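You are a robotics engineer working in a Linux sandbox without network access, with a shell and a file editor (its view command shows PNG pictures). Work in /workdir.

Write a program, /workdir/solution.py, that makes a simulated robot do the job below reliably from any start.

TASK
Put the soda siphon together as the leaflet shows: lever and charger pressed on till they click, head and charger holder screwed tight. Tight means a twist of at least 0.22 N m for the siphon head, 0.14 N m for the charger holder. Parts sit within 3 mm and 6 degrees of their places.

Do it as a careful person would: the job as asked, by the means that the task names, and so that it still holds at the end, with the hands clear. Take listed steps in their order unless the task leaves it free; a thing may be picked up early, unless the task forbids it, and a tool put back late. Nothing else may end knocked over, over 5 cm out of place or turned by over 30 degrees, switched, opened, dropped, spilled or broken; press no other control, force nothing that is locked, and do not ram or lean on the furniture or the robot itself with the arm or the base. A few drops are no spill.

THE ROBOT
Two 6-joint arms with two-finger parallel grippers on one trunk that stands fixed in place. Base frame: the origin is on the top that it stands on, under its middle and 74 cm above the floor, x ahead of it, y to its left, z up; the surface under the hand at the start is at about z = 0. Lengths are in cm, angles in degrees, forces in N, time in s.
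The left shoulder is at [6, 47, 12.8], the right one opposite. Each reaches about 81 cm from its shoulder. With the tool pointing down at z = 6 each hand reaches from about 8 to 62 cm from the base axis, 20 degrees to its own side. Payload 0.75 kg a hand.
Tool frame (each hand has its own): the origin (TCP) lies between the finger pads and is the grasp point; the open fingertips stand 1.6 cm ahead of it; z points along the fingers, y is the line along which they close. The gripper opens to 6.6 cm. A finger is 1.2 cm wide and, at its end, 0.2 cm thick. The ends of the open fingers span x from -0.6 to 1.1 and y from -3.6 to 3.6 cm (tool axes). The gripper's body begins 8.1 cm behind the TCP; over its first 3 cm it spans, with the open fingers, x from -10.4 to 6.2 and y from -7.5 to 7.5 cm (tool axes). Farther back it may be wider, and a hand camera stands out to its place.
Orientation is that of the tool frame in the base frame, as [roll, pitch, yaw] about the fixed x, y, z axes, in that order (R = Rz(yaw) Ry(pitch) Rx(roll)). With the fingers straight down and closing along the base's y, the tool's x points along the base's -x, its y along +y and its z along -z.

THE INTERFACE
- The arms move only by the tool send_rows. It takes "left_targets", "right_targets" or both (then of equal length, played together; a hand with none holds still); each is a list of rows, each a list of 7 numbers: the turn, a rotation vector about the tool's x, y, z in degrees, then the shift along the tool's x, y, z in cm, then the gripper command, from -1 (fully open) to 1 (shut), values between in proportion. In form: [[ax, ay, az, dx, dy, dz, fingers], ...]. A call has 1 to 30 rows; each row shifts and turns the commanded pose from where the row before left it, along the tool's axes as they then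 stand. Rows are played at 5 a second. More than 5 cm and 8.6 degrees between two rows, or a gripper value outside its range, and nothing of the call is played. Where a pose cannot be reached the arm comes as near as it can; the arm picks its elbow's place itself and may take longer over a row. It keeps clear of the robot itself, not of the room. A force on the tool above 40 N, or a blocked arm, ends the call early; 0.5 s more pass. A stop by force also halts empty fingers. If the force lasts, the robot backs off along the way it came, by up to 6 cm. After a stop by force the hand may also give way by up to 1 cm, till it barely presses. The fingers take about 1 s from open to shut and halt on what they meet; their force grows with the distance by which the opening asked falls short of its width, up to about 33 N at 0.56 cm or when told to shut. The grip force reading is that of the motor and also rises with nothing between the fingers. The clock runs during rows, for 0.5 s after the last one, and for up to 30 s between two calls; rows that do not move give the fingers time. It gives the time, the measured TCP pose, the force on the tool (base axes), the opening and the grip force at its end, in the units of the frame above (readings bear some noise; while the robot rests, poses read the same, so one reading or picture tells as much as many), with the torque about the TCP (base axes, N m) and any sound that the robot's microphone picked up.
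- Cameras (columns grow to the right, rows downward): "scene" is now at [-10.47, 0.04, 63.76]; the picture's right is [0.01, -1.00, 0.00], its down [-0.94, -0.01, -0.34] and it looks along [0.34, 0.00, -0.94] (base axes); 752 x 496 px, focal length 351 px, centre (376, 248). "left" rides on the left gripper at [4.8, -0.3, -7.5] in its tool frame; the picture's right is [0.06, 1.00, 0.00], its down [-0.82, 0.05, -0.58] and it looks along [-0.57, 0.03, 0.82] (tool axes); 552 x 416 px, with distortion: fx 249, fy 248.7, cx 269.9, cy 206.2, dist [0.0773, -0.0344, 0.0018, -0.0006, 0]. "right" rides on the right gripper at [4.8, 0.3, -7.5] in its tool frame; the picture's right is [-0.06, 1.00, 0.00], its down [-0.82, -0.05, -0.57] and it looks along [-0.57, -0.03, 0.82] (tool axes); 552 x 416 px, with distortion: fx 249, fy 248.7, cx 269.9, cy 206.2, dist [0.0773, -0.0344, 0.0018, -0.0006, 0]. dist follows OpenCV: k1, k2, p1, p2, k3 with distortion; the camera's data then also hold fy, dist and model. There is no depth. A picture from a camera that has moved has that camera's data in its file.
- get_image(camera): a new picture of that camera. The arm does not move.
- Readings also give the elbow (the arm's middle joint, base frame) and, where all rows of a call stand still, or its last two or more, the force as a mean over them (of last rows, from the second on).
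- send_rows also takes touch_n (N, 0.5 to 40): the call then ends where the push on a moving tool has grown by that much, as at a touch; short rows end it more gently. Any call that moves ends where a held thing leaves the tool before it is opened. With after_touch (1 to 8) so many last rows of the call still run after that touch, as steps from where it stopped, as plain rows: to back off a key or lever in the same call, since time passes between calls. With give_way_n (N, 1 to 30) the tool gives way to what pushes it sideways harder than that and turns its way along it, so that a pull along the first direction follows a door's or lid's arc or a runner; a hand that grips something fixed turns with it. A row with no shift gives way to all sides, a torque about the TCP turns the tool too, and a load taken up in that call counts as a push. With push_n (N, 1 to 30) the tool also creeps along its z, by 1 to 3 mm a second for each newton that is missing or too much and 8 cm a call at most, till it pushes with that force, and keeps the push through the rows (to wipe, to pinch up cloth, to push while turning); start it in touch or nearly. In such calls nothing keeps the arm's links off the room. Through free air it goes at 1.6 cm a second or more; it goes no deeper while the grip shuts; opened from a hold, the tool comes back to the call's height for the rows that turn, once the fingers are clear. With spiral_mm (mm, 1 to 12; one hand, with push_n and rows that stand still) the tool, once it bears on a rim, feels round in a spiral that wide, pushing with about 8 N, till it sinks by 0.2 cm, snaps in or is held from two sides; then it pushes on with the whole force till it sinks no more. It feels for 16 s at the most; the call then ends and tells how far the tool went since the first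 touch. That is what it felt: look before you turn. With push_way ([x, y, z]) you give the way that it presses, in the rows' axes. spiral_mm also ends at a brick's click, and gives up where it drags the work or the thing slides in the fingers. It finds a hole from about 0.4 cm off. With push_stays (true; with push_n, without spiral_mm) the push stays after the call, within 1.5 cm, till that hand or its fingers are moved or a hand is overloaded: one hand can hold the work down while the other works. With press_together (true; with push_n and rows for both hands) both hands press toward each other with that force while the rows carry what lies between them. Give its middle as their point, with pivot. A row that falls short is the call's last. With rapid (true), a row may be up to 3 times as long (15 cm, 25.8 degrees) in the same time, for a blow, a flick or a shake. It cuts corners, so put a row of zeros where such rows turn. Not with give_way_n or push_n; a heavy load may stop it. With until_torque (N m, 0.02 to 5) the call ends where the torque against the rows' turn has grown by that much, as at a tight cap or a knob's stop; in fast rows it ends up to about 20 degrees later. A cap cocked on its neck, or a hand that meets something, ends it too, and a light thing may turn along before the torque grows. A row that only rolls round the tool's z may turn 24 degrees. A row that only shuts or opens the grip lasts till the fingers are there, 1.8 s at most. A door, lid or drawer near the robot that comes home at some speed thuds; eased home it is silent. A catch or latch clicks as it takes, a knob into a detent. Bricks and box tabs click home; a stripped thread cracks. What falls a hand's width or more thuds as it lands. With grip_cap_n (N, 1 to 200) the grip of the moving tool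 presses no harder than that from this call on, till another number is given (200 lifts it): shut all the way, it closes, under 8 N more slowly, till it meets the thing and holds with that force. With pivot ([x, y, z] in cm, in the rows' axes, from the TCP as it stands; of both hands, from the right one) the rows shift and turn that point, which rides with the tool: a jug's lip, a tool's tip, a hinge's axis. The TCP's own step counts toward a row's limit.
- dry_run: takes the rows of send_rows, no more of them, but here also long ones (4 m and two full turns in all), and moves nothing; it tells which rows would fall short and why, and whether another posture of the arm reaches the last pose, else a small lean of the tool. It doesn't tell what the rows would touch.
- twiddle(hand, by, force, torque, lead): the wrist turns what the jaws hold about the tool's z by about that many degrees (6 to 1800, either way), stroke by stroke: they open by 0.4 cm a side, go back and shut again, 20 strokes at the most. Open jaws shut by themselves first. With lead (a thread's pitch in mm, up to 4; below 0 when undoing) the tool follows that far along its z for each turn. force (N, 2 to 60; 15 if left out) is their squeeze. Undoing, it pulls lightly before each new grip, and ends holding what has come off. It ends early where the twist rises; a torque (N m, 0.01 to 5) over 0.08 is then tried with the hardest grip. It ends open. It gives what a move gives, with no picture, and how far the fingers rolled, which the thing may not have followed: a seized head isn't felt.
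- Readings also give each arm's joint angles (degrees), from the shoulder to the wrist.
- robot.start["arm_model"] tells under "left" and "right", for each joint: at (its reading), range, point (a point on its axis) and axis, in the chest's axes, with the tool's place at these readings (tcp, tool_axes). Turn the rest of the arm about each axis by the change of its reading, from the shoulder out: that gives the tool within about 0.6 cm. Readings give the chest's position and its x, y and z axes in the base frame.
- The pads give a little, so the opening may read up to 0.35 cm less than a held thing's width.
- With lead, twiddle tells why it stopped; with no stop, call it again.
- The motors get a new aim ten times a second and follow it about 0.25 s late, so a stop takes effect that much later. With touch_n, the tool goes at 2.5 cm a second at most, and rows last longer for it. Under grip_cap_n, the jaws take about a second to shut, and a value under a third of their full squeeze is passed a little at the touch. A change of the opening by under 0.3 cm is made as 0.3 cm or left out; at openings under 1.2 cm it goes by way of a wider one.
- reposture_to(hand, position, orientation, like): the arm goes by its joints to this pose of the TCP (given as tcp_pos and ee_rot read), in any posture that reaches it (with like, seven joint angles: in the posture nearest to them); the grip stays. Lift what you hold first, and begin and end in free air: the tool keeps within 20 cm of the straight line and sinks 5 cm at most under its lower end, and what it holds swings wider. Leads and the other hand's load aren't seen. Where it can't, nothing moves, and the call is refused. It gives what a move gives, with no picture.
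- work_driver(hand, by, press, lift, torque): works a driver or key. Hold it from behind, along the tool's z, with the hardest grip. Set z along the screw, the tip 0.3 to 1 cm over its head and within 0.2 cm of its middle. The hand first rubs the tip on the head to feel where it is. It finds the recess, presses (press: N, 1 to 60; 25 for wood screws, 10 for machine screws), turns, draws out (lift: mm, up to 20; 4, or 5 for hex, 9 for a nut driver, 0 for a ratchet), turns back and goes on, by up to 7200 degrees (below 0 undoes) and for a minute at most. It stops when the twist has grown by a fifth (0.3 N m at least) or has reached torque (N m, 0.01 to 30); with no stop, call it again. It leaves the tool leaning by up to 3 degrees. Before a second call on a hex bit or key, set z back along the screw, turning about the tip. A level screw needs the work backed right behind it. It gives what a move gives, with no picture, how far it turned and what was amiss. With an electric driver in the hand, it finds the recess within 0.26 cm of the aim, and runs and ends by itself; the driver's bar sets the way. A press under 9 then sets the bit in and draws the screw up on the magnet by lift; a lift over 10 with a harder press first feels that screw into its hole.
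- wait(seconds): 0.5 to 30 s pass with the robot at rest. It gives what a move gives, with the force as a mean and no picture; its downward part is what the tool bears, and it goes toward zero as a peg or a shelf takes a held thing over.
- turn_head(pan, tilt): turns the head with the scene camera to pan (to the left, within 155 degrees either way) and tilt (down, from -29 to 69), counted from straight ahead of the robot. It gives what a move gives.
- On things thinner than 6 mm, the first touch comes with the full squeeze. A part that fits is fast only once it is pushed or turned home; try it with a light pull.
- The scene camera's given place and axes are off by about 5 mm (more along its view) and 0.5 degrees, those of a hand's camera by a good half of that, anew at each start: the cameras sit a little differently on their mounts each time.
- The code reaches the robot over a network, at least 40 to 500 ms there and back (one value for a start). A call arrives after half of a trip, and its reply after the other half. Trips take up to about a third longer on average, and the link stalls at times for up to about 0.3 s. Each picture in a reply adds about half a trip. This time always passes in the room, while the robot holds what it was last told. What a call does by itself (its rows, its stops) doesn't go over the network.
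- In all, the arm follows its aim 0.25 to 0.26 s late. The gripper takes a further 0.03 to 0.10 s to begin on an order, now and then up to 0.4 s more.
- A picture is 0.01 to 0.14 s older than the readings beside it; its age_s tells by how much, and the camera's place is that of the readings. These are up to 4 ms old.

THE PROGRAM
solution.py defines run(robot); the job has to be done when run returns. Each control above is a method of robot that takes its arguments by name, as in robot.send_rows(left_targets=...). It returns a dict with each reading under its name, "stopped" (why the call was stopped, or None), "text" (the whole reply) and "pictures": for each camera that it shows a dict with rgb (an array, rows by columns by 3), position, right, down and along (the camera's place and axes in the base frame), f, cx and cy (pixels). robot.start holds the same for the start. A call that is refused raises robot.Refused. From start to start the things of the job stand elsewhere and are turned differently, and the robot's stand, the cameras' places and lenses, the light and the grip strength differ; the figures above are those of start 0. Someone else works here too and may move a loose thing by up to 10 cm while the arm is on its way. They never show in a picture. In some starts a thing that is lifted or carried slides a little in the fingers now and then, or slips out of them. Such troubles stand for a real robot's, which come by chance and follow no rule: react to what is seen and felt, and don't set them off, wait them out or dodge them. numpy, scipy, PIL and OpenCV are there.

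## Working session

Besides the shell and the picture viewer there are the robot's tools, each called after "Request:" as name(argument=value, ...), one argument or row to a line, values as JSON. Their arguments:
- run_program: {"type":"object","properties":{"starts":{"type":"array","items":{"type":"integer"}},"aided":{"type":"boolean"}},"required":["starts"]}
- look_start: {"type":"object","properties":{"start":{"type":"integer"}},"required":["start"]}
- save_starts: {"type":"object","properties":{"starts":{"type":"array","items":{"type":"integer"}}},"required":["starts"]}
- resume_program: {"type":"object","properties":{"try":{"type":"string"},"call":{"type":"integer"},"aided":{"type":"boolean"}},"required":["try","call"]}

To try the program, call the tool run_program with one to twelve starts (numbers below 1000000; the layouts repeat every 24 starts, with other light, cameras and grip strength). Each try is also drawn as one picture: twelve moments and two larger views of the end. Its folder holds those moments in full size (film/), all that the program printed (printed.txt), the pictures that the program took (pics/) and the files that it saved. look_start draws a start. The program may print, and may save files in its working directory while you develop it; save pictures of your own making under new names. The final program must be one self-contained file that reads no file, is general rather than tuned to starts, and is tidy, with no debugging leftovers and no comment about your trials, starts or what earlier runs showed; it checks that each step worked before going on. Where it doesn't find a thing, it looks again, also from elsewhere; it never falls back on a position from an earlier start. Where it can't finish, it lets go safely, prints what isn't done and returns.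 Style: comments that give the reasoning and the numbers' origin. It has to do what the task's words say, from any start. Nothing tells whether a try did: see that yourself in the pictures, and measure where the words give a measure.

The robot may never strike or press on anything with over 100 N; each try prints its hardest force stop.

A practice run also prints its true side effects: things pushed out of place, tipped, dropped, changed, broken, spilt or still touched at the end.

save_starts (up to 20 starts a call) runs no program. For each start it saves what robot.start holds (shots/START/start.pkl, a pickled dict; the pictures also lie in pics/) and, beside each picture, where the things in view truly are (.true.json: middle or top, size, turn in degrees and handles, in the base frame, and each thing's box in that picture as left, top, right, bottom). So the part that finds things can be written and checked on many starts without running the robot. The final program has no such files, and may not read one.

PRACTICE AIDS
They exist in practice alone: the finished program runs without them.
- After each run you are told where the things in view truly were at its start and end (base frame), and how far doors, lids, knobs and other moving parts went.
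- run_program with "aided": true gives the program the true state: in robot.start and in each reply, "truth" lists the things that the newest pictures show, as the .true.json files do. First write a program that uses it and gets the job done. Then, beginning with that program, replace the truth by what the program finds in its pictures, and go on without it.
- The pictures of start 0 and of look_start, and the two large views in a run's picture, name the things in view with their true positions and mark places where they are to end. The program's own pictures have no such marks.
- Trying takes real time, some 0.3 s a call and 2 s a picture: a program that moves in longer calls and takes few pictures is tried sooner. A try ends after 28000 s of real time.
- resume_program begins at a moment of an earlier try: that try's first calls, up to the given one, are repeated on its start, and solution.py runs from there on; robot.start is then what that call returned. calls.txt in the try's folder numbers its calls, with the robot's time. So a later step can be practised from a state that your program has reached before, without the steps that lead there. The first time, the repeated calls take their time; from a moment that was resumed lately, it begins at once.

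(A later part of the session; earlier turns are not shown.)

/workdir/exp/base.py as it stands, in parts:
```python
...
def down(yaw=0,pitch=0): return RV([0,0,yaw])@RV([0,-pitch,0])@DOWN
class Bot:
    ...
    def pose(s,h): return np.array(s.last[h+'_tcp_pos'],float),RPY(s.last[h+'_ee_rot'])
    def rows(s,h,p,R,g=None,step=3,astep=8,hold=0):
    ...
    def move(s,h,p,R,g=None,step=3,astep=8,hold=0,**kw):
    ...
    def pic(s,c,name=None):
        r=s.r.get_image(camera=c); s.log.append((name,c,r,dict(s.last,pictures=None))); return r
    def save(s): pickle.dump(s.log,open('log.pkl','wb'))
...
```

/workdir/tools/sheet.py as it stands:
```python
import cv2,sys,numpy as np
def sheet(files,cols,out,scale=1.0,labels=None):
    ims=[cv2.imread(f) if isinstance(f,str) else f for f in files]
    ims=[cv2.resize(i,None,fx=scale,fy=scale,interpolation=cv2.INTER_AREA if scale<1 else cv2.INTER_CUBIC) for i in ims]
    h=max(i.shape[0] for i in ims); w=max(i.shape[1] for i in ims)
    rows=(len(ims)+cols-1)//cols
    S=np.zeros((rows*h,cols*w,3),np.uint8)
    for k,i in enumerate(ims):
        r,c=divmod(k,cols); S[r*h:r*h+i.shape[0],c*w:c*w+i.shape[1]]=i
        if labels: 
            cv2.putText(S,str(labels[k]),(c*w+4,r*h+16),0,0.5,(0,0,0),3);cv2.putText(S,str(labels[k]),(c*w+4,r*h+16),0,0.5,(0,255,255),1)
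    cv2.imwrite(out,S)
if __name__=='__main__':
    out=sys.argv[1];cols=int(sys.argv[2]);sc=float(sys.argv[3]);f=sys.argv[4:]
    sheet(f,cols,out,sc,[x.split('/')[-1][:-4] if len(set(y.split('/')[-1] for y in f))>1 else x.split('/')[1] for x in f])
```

View /workdir/view/a.png

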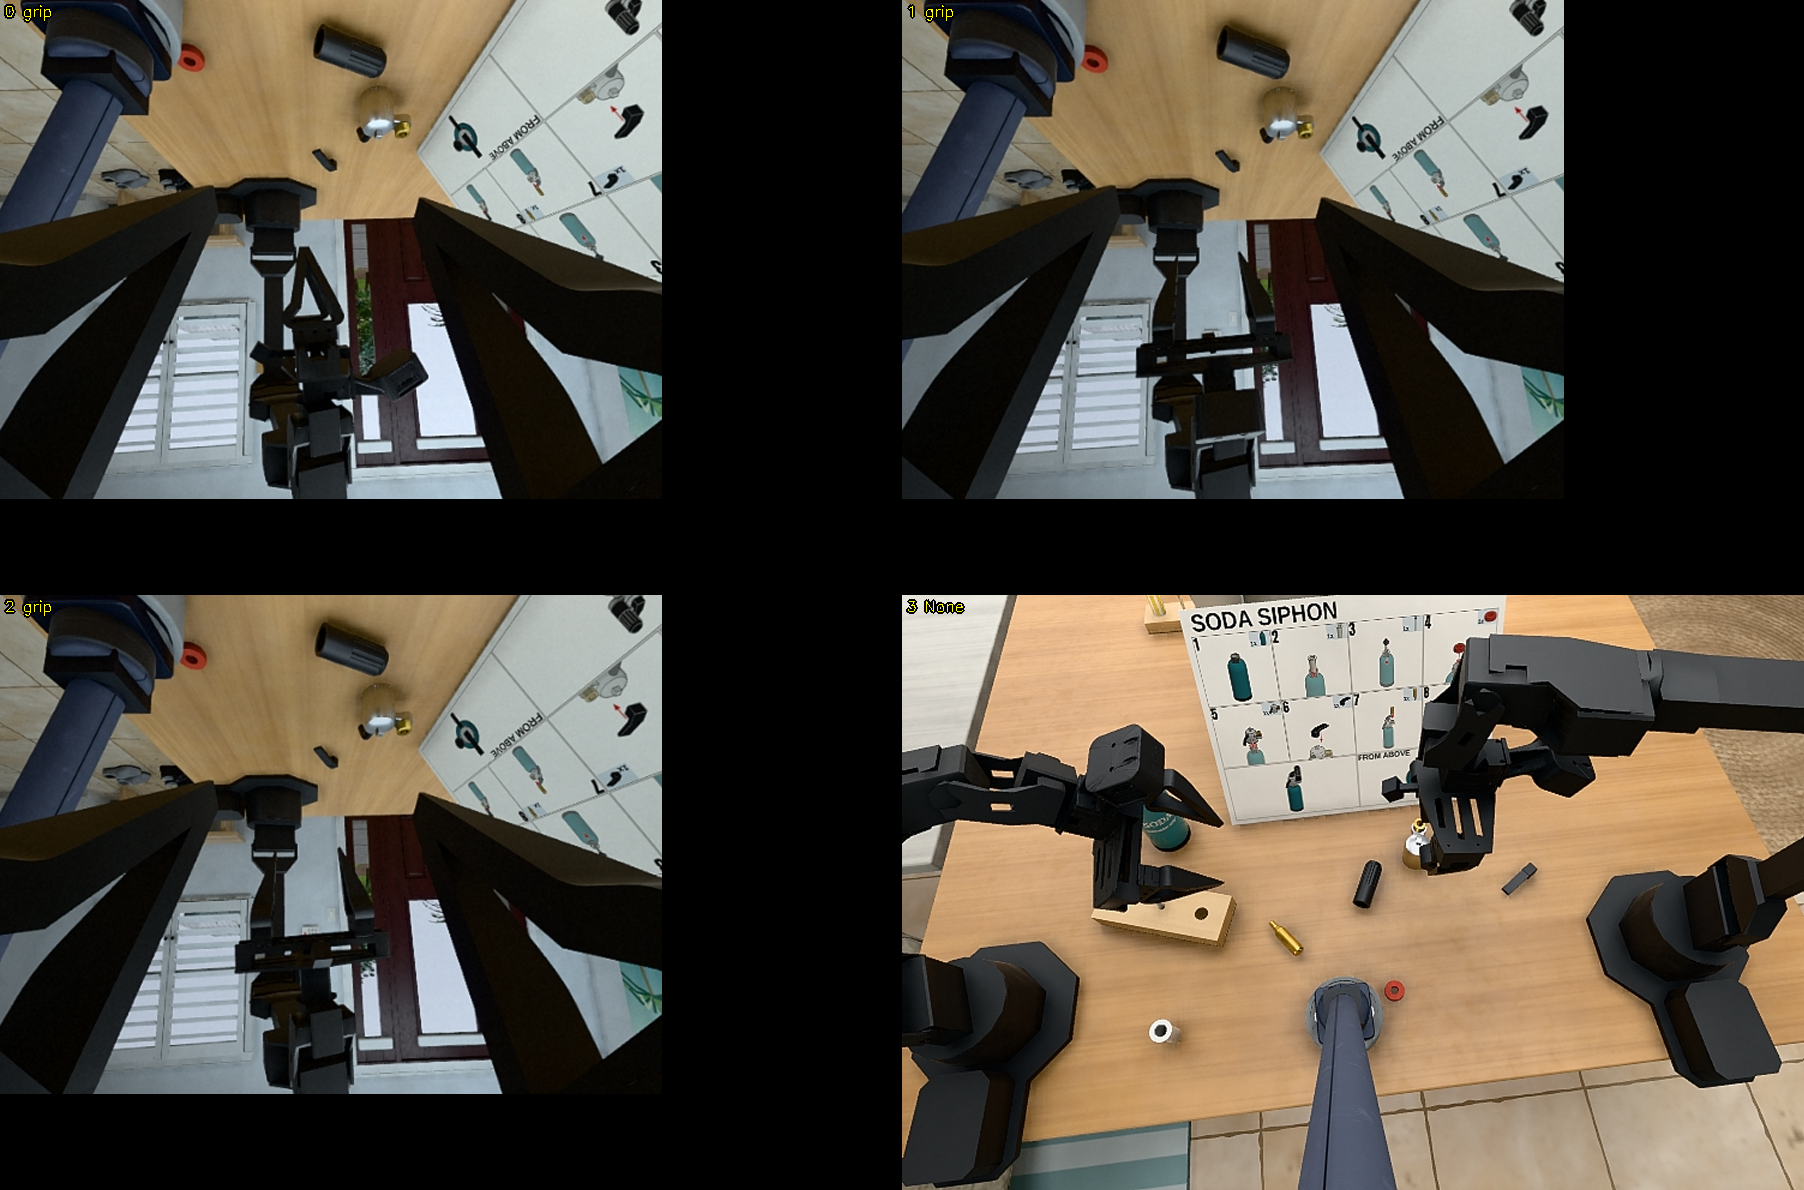

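View /workdir/view/b.png

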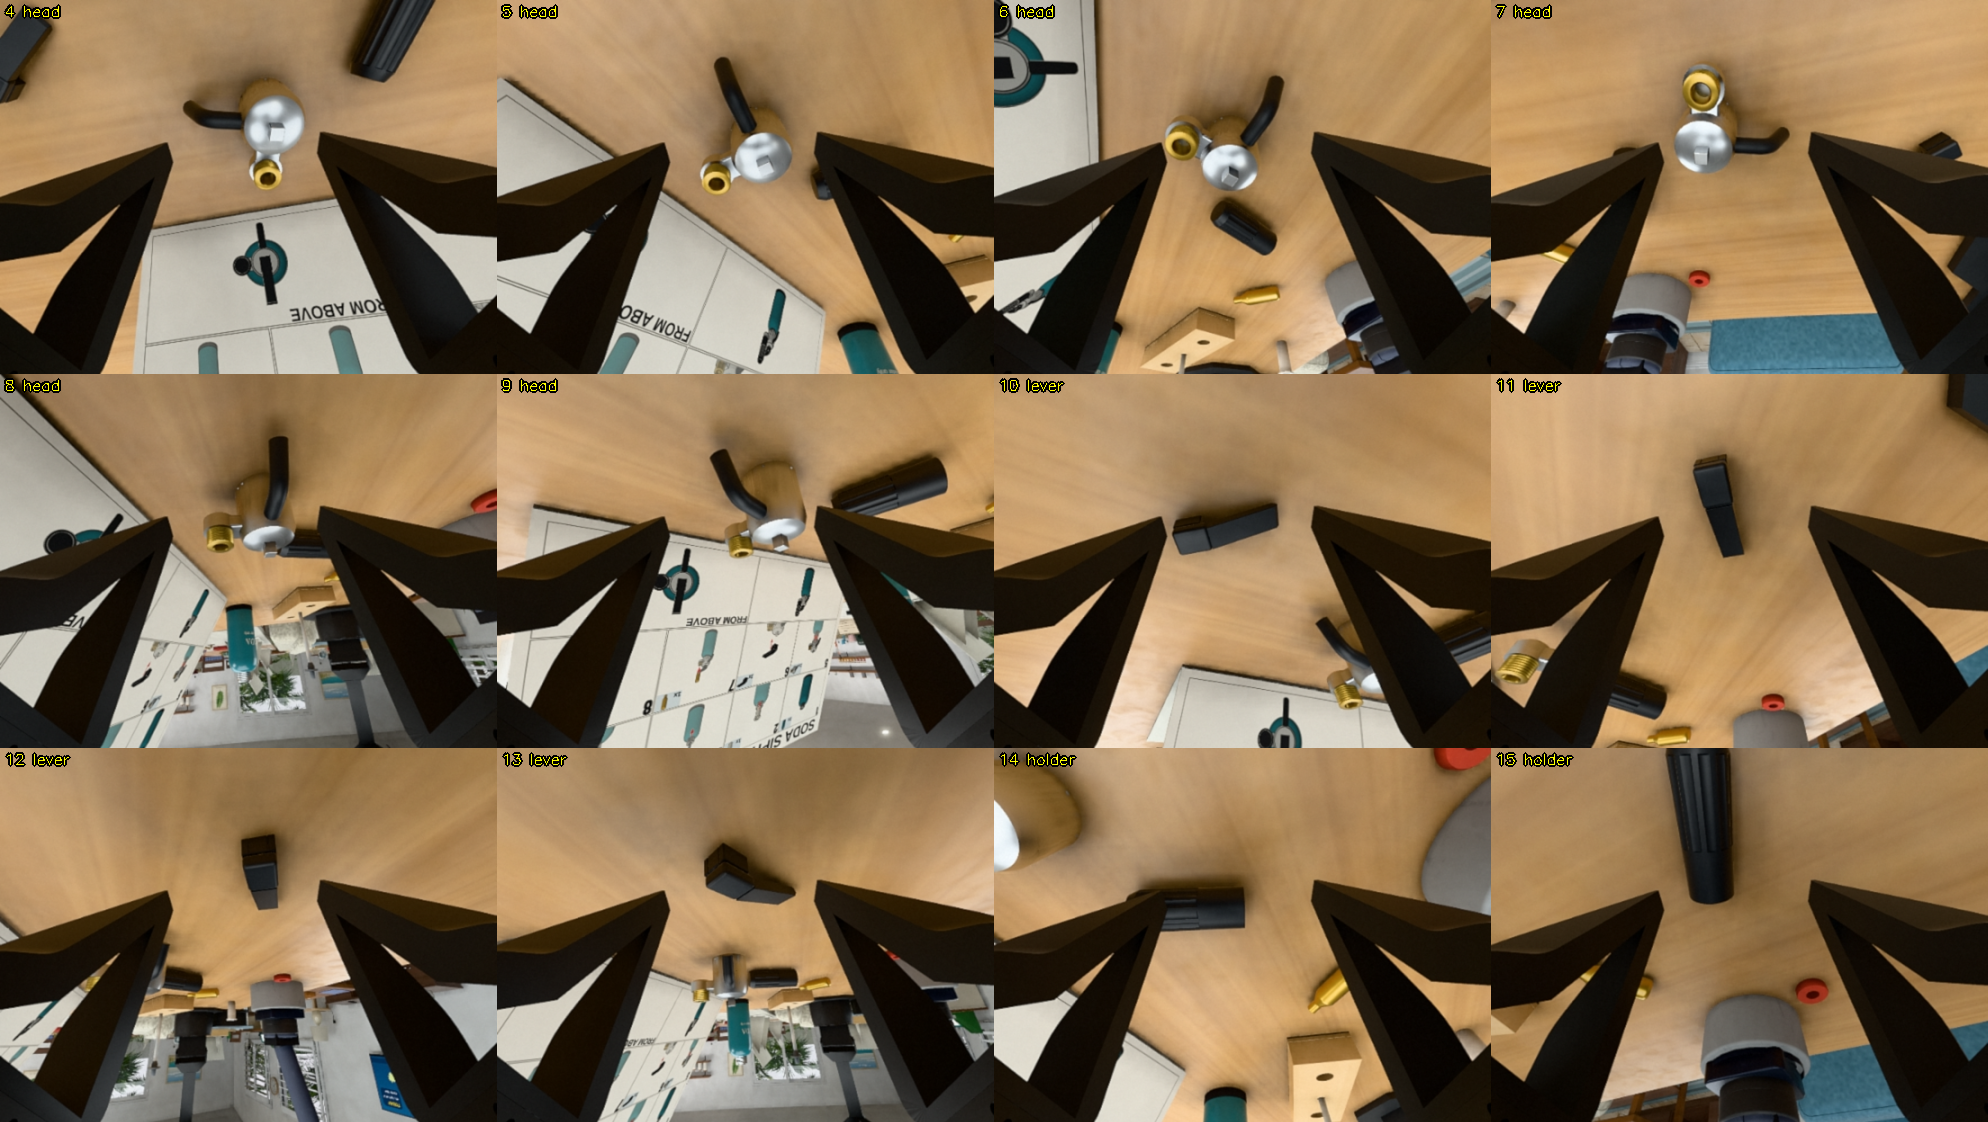

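View /workdir/view/c.png

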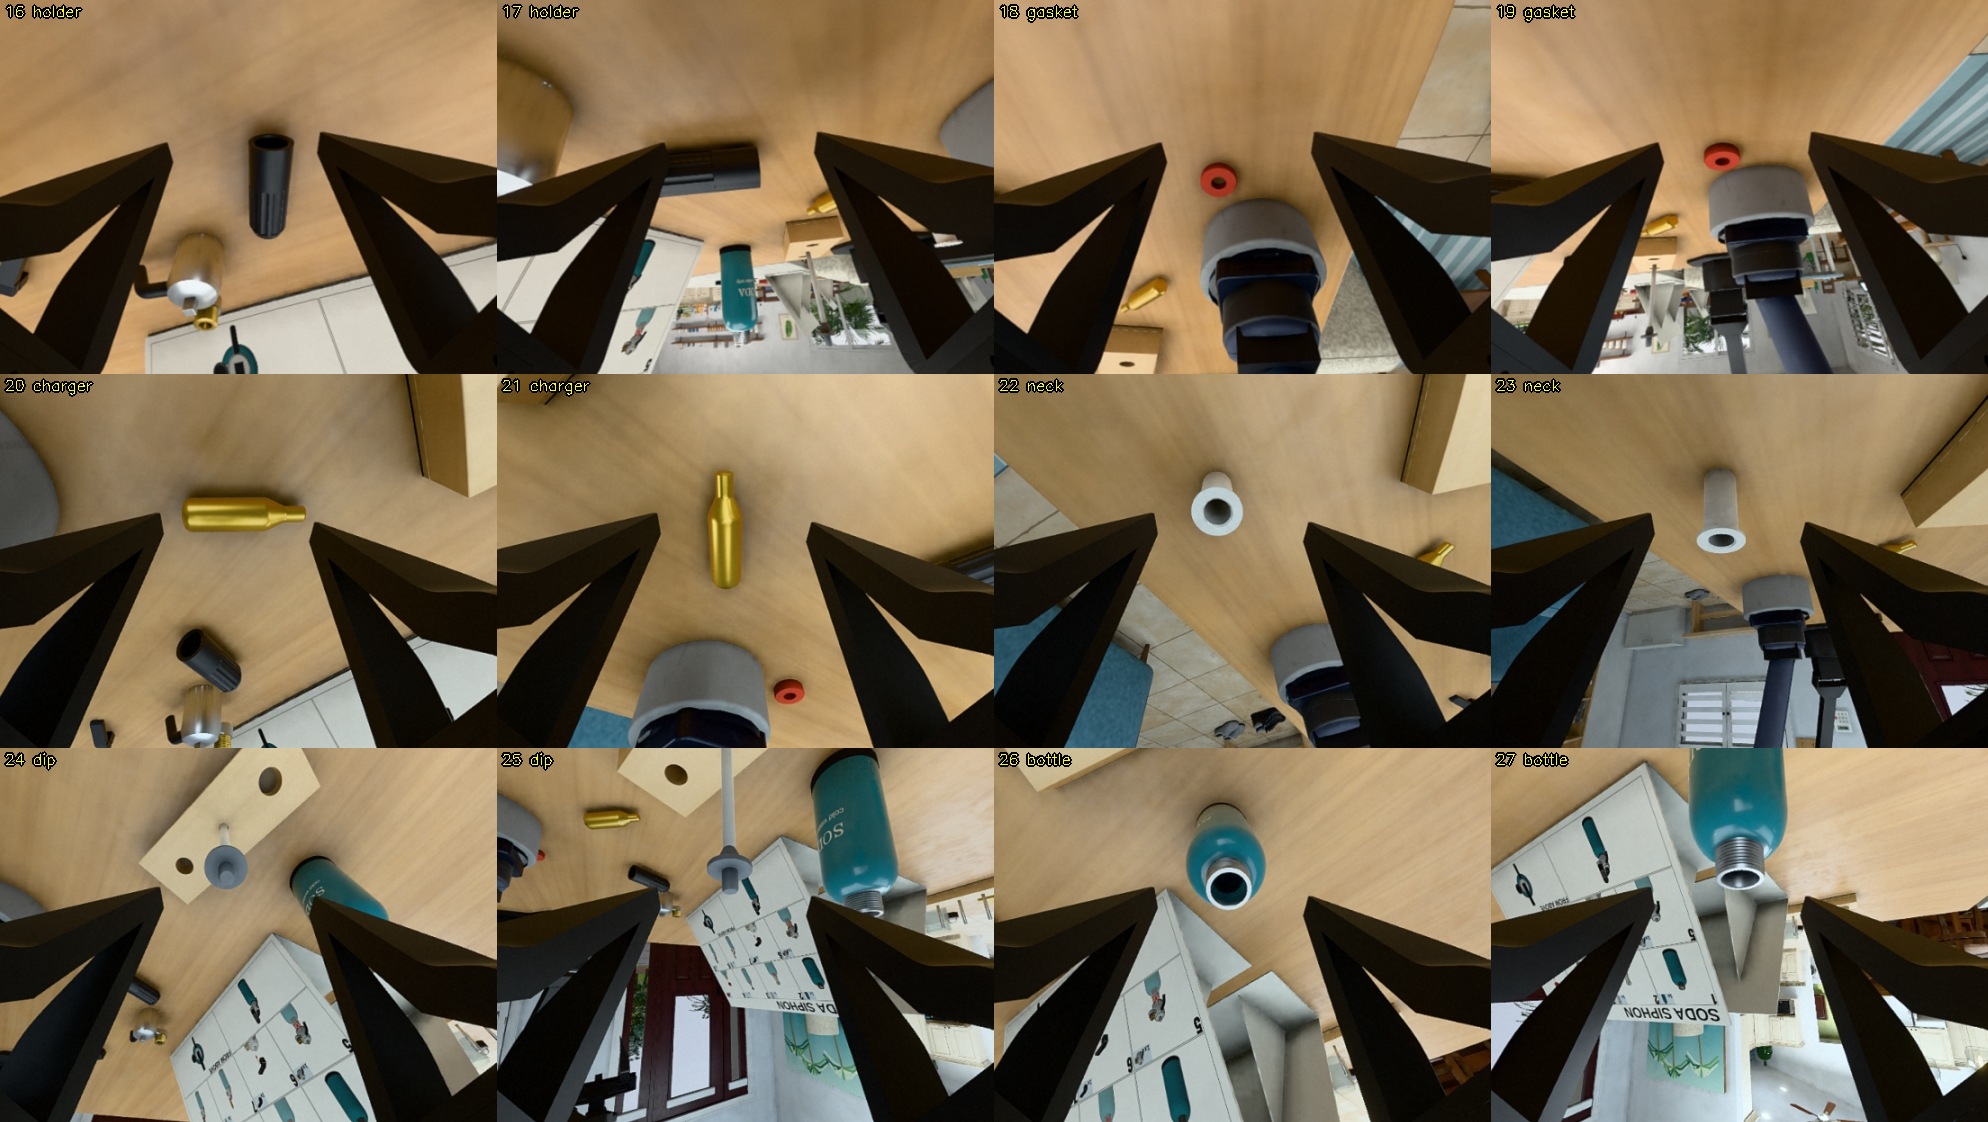

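```bash
cd /workdir; cat > tools/geo.py <<'E'
import numpy as np,cv2
from scipy.spatial.transform import Rotation as Rot
np.set_printoptions(precision=2,suppress=True,linewidth=200)
def RPY(a): return Rot.from_euler('xyz',a,degrees=True).as_matrix()
def RV(v): return Rot.from_rotvec(np.radians(v)).as_matrix()
def LOG(R): return np.degrees(Rot.from_matrix(R).as_rotvec())
def camR(p):
    M=np.array([p['right'],p['down'],p['along']]).T
    u,s,v=np.linalg.svd(M); return u@v
def projc(p,Q):
    x=Q[...,0]/Q[...,2];y=Q[...,1]/Q[...,2]
    if 'dist' in p:
        k1,k2,p1,p2,k3=p['dist'];r2=np.minimum(x*x+y*y,2.6);s=1+k1*r2+k2*r2*r2+k3*r2**3
        x,y=x*s+2*p1*x*y+p2*(r2+2*x*x),y*s+p1*(r2+2*y*y)+2*p2*x*y
    return np.stack([p['f']*x+p['cx'],p.get('fy',p['f'])*y+p['cy']],-1)
def proj(p,P,R=None,t=None):
    R=camR(p) if R is None else R; t=p['position'] if t is None else t
    return projc(p,(np.asarray(P,float)-t)@R)
def circ(c,r,n=40):
    a=np.linspace(0,2*np.pi,n); return np.array(c)+r*np.stack([np.cos(a),np.sin(a),0*a],1)
def draw(im,p,P,col=(0,255,0),R=None,t=None,s=1):
    R=camR(p) if R is None else R; t=p['position'] if t is None else t
    Q=(P-t)@R
    if Q[:,2].min()<1 or np.abs(Q[:,:2]/Q[:,2:]).max()>1.6: return
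    u=(projc(p,Q)+.5)*s-.5
    cv2.polylines(im,[(u*16).astype(np.int32)],False,col,1,cv2.LINE_AA,4)
E
python3 - <<'E'
import cv2,glob,sys,pickle
sys.path.insert(0,'tools')
from sheet import sheet
from geo import *
L=pickle.load(open('runs/005_start3/log.pkl','rb'))
ims=[]
for n,c,r,l in L:
    p=r['pictures'][c]; im=p['rgb'][:,:,::-1].copy()
    for C,rr in(([32.3,24.8,0],3.15),([32.3,24.8,15.4],1.5),([.7,23.1,4.8],1.4),([.7,23.1,0],1.0),([3.1,-7.2,.8],1.4),([18.6,24.6,14.6],1.4),([12.5,7.4,.9],.9),([19.3,-5.6,1.4],1.35),([0,0,0],5)):
        draw(im,p,circ(C,rr))
    ims.append(im)
k=[3,0,6,7,11,14,18,19,20,21,22,23,24,25,26,27]
sheet([cv2.resize(ims[i],(552,416)) for i in k],4,'view/a.png',0.9,k)
E
```

```text
(no output)
```

View /workdir/view/a.png

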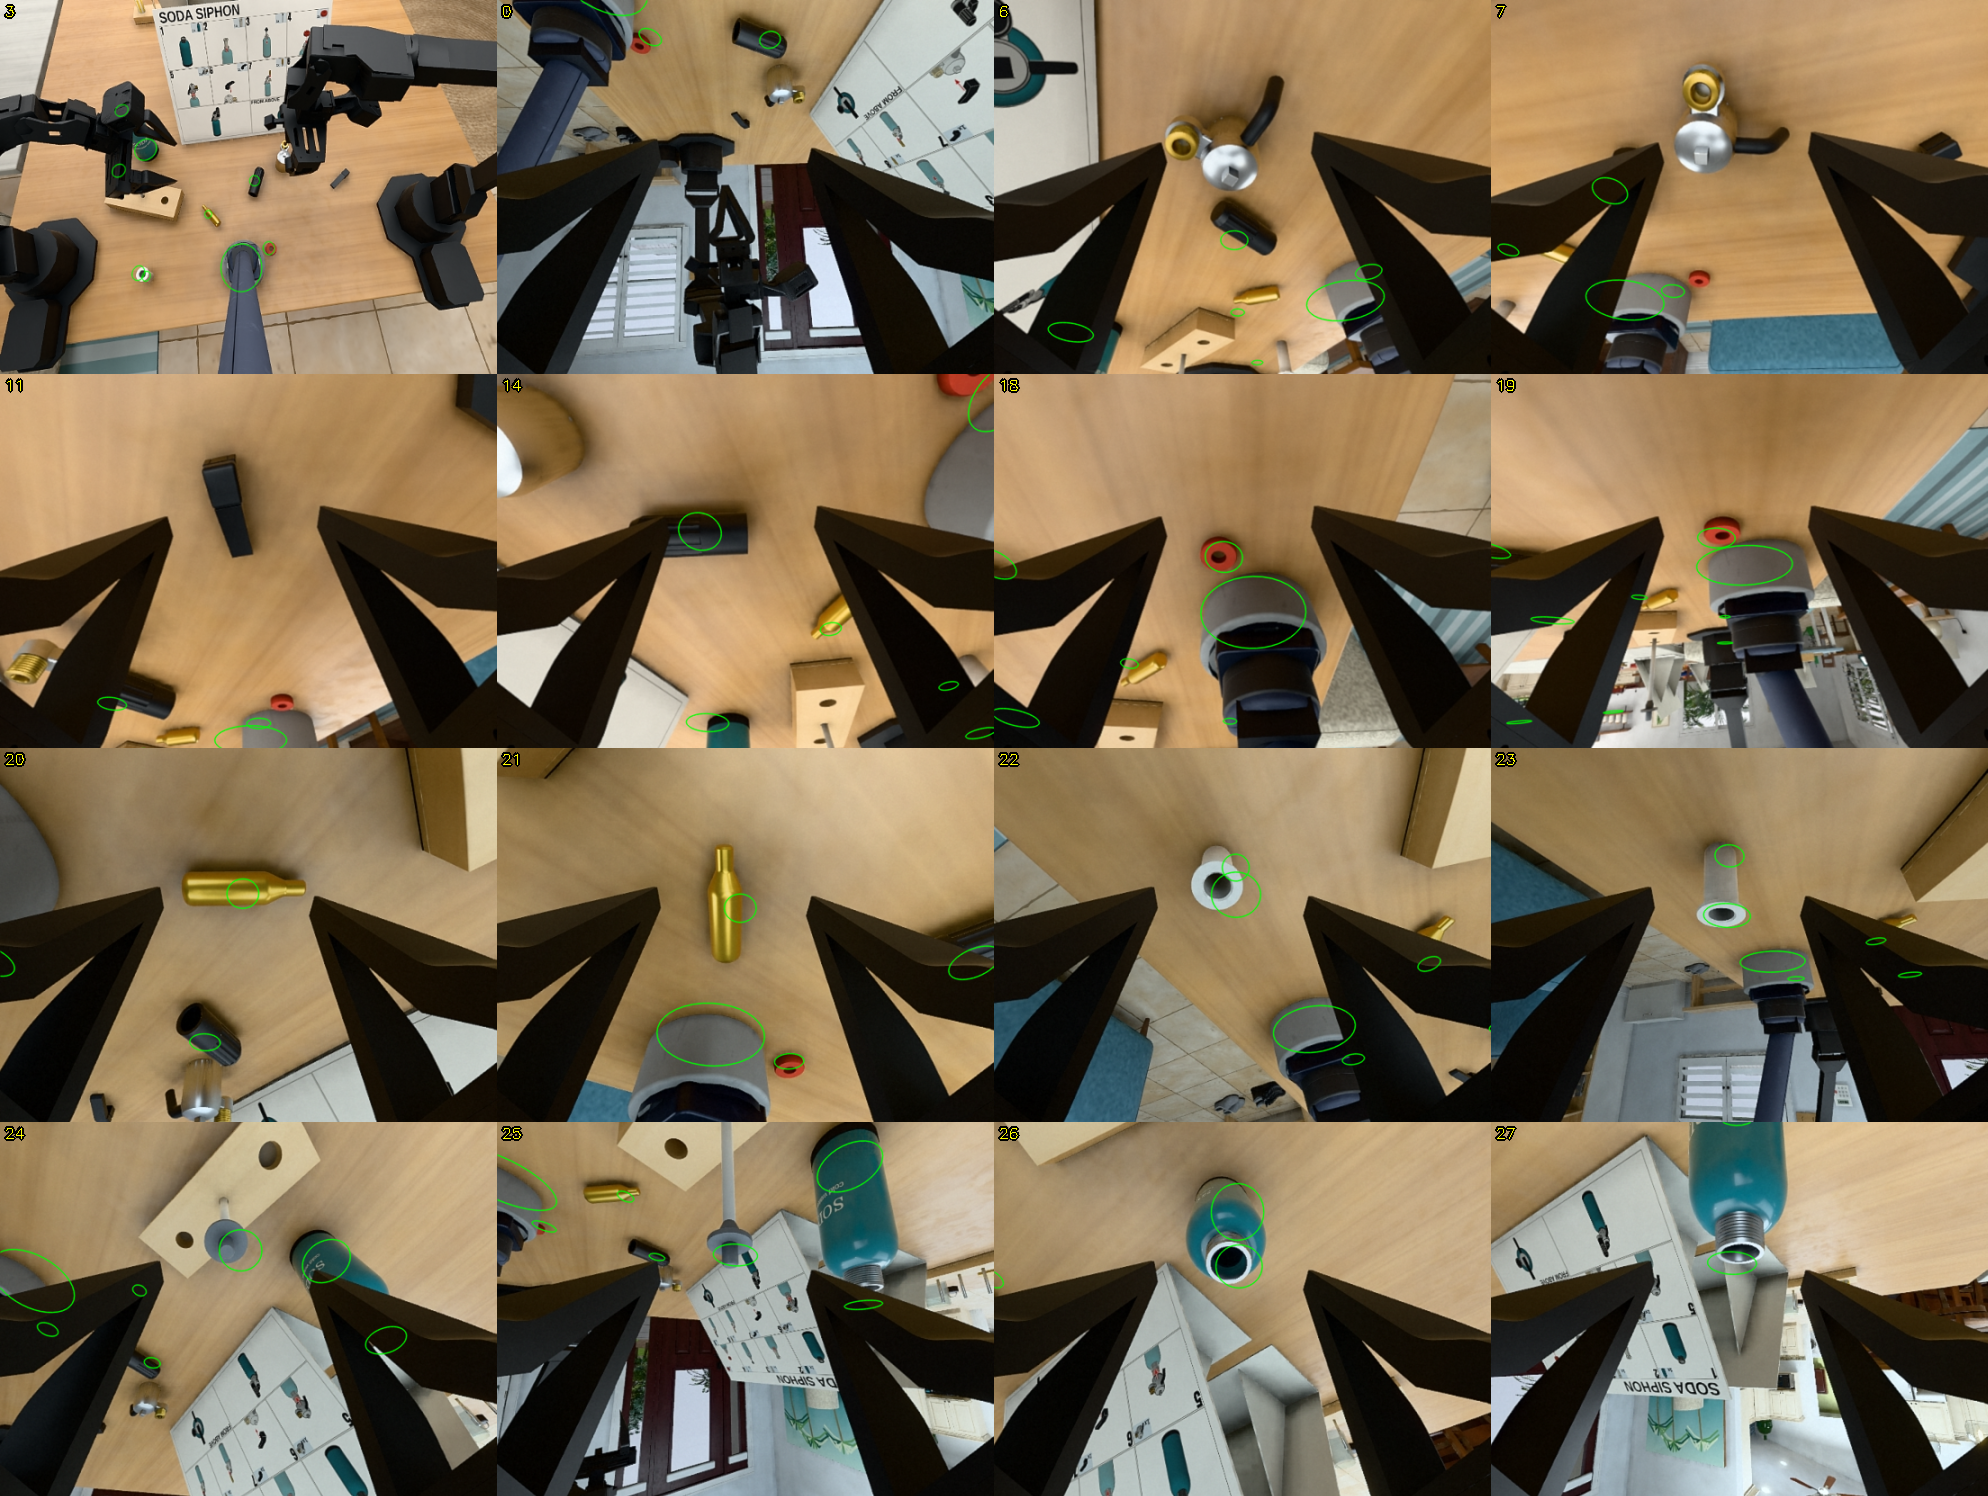

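```bash
cd /workdir; cat >> exp/base.py <<'E'
def fk(q,side):
    """ViperX-like chain from the six real joint readings (deg); returns p,R in the base frame"""
    s=1 if side=='left' else -1
    R=RV([0,0,-s*q[0]]); p=np.array([6,47.*s,12.8])
    R=R@RV([0,q[1],0]); p=p+R@np.array([6,0,30.])
    R=R@RV([0,q[2],0]); p=p+R@np.array([0,0,30.])
    R=R@RV([0,0,-s*q[3]])@RV([0,q[4],0])@RV([0,0,-s*q[5]]); p=p+R@np.array([0,0,20.])
    return p,R
def q6(r,h): return np.array(r[h+'_joint angles'])[[0,1,3,4,5,6]]
E
cat exp/base.py > solution.py; cat >> solution.py <<'E'
def run(robot):
    b=Bot(robot)
    for h in('left','right'):
        p,R=fk(q6(b.last,h),h); print(p-b.pose(h)[0],LOG(R@b.pose(h)[1].T))
    h='right'
    b.move(h,[15,-15,25],down(60))
    def dry(p,R):
        keep=b.cmd[h]; rows=b.rows(h,p,R,step=5); b.cmd=dict(b.cmd,**{h:keep})
        r=robot.dry_run(**{h+'_targets':rows}); print('DRY',p,len(rows),{k:v for k,v in r.items() if k!='truth'})
    dry([15,-15,5],down(60)); dry([2,-5,2],down(60)); dry([15,30,20],down(60)); dry([8,-38,2],down(60))
    def rep(tag):
        r=b.last; q,Q=b.pose(h); p,R=b.cmd[h]
        print(tag,'err',q-p,LOG(Q@R.T),'q',q6(r,h),'F',r[h+'_force'],r[h+'_torque'],'t',r['time'])
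    def raw(rows,tag):
        out=[]
        for d in rows:
            out+=b.rows(h,b.cmd[h][0]+np.array(d,float),b.cmd[h][1],step=5)
        b.last=robot.send_rows(**{h+'_targets':out}); rep(tag)
    b.last=robot.wait(seconds=1); rep('wait1'); b.last=robot.wait(seconds=3); rep('wait3')
    for k in range(8): raw([[0,0,0.2]],'up')
    for k in range(8): raw([[0,0,-0.2]],'down')
    for k in range(6): raw([[0.2,0,0]],'x+')
    for k in range(6): raw([[-0.2,0,0]],'x-')
    for k in range(6): raw([[0,0.2,0]],'y+')
    for k in range(6): raw([[0,-0.2,0]],'y-')
    for ax in ([0,0,1],[1,0,0],[0,1,0]):
        a=np.array(ax,float); rows=[];cur=0
        for amp in (1,-.85,.7,-.6,.5,-.4,.3,-.2,.1,0):
            rows+=[a*(amp-cur),a*0]; cur=amp
        raw(rows,'dither%s'%ax)
    raw([[0,0,-3]],'fast down');raw([[0,0,0]]*3,'still')
    raw([[0,0,3]],'fast up');raw([[0,0,0]]*3,'still')
    raw([[0,0,-.3]]*10,'slow down');raw([[0,0,0]]*3,'still')
    raw([[0,0,.3]]*10,'slow up');raw([[0,0,0]]*3,'still')
    print(b.last['text']); print(b.last.keys())
    for g in(0,.5,.8,1,-1):
        b.last=robot.send_rows(right_targets=[[0,0,0,0,0,0,g]]); print(g,b.last['right_gripper_width'],b.last['right_grasp_force'],b.last['time']); b.pic(h,'g%s'%g)
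    r=robot.turn_head(pan=0,tilt=69); print(r['text'],r['pictures'].keys())
    b.save()
E
```

```text
(no output)
```

Request:
run_program(
  starts=[3],
)

```text
start 3: the program ran to its end; ended at 86 s after 69 calls; force stops 0; side effects: none; picture: runs/006_start3/film.png
truly, at the start (base frame, cm): soda siphon bottle middle [32.3, 24.8, 7.7], turned -67.0 degrees; neck tube middle [0.7, 23.1, 2.4], turned -118.0 degrees; dip tube middle [18.6, 24.6, 8.2], turned -108.0 degrees; gasket middle [3.1, -7.2, 0.4], turned -175.0 degrees; siphon head middle [24.2, -15.8, 2.8], turned -14.0 degrees; siphon lever middle [17.5, -28.5, 0.9], turned 33.0 degrees; soda charger middle [12.5, 7.4, 0.9], turned 38.0 degrees; charger holder middle [19.3, -5.6, 1.4], turned 156.0 degrees; drying block middle [18.6, 24.6, 1.5], turned -108.0 degrees
truly, at the end (base frame, cm): soda siphon bottle middle [32.3, 24.8, 7.7], turned -67.0 degrees; neck tube middle [0.7, 23.1, 2.4], turned -118.0 degrees; dip tube middle [18.6, 24.6, 8.2], turned -108.0 degrees; gasket middle [3.1, -7.2, 0.4], turned -175.0 degrees; siphon head middle [24.2, -15.8, 2.8], turned -14.0 degrees; siphon lever middle [17.5, -28.5, 0.9], turned 33.0 degrees; soda charger middle [12.5, 7.4, 0.9], turned 38.0 degrees; charger holder middle [19.3, -5.6, 1.4], turned 156.0 degrees; leaflet middle [42.6, -6.0, 13.3], turned -90.0 degrees; drying block middle [18.6, 24.6, 1.5], turned -108.0 degrees
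0.2
still err [ 0.01  0.14 -0.48] [-1.11 -0.52  0.01] q [74.8 -4.2 97.4 -0.8 87.8 14.8] F [2.1, 8.5, 5.7] [-0.32, 0.12, 0.02] t 71.6
slow up err [ 0.01  0.05 -0.82] [-1.42 -0.45 -0.09] q [74.7 -4.2 92.3 -0.8 93.1 14.8] F [-2.2, -8.3, -9.4] [0.31, -0.06, -0.04] t 74.3
still err [ 0.03  0.06 -0.77] [-1.33 -0.5  -0.09] q [74.7 -4.2 92.2 -0.8 93.2 14.8] F [-2.8, -6.4, -8.1] [0.31, -0.07, -0.02] t 75.7
time: 75.7
left_tcp_pos: [28.57, 42.41, 34.27]
left_ee_rot: [179.9, -0.5, 179.9]
left_force: [-0.3, 0.3, -0.3]
left_mean force: [-0.25, 0.07, -0.03]
left_torque: [0.01, -0.01, -0.02]
left_gripper_width: 6.6
left_grasp_force: 0.1
left_joint angles: [11.5, -19.9, 0.0, 88.0, 0.0, 112.5, 11.4]
left_elbow: [1.5, 47.9, 43.0]
right_tcp_pos: [15.03, -14.94, 24.23]
right_ee_rot: [-178.9, -0.9, -120.1]
right_force: [-2.8, -6.4, -8.1]
right_mean force: [-2.51, -6.85, -8.86]
right_torque: [0.31, -0.07, -0.02]
right_gripper_width: 6.6
right_grasp_force: 0.1
right_joint angles: [74.7, -4.2, 0.0, 92.2, -0.8, 93.2, 14.8]
right_elbow: [7.0, -43.4, 43.19]
right joints allow a turn about the tool's z of: [160.0, -190.0]
chest position: [0.0, 0.01, 12.79]
chest axes: [[1.0, 0.0, 0.0], [0.0, 1.0, 0.0], [0.0, 0.0, 1.0]]
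head pan, tilt: [-6.5, 66.1]
dict_keys(['stopped', 'text', 'time', 'left_tcp_pos', 'left_ee_rot', 'left_force', 'left_mean force', 'left_torque', 'left_gripper_width', 'left_grasp_force', 'left_joint angles', 'left_elbow', 'right_tcp_pos', 'right_ee_rot', 'right_force', 'right_mean force', 'right_torque', 'right_gripper_width', 'right_grasp_force', 'right_joint angles', 'right_elbow', "right joints allow a turn about the tool's z of", 'chest position', 'chest axes', 'head pan, tilt', 'pictures'])
0 3.3 0.0 77.0
0.5 1.6 0.0 78.5
0.8 0.6 0.1 80.1
1 0.0 26.0 81.7
-1 6.55 0.1 83.9
time: 85.6
left_tcp_pos: [28.57, 42.41, 34.27]
left_ee_rot: [179.9, -0.5, 179.9]
left_force: [-0.1, 0.3, 0.7]
left_torque: [-0.04, 0.03, 0.03]
left_gripper_width: 6.6
left_grasp_force: 0.1
left_joint angles: [11.5, -19.9, 0.0, 88.0, 0.0, 112.5, 11.4]
left_elbow: [1.5, 47.9, 43.0]
right_tcp_pos: [15.11, -14.97, 24.45]
right_ee_rot: [-179.0, -0.9, -120.1]
right_force: [0.2, -0.2, 0.7]
right_torque: [-0.29, 0.12, 0.04]
right_gripper_width: 6.55
right_grasp_force: 0.0
right_joint angles: [74.6, -4.3, 0.0, 91.8, -0.8, 93.6, 14.6]
right_elbow: [7.0, -43.4, 43.19]
chest position: [0.0, 0.01, 12.79]
chest axes: [[1.0, 0.0, 0.0], [0.0, 1.0, 0.0], [0.0, 0.0, 1.0]]
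head pan, tilt: [0.0, 68.7] dict_keys([])
```

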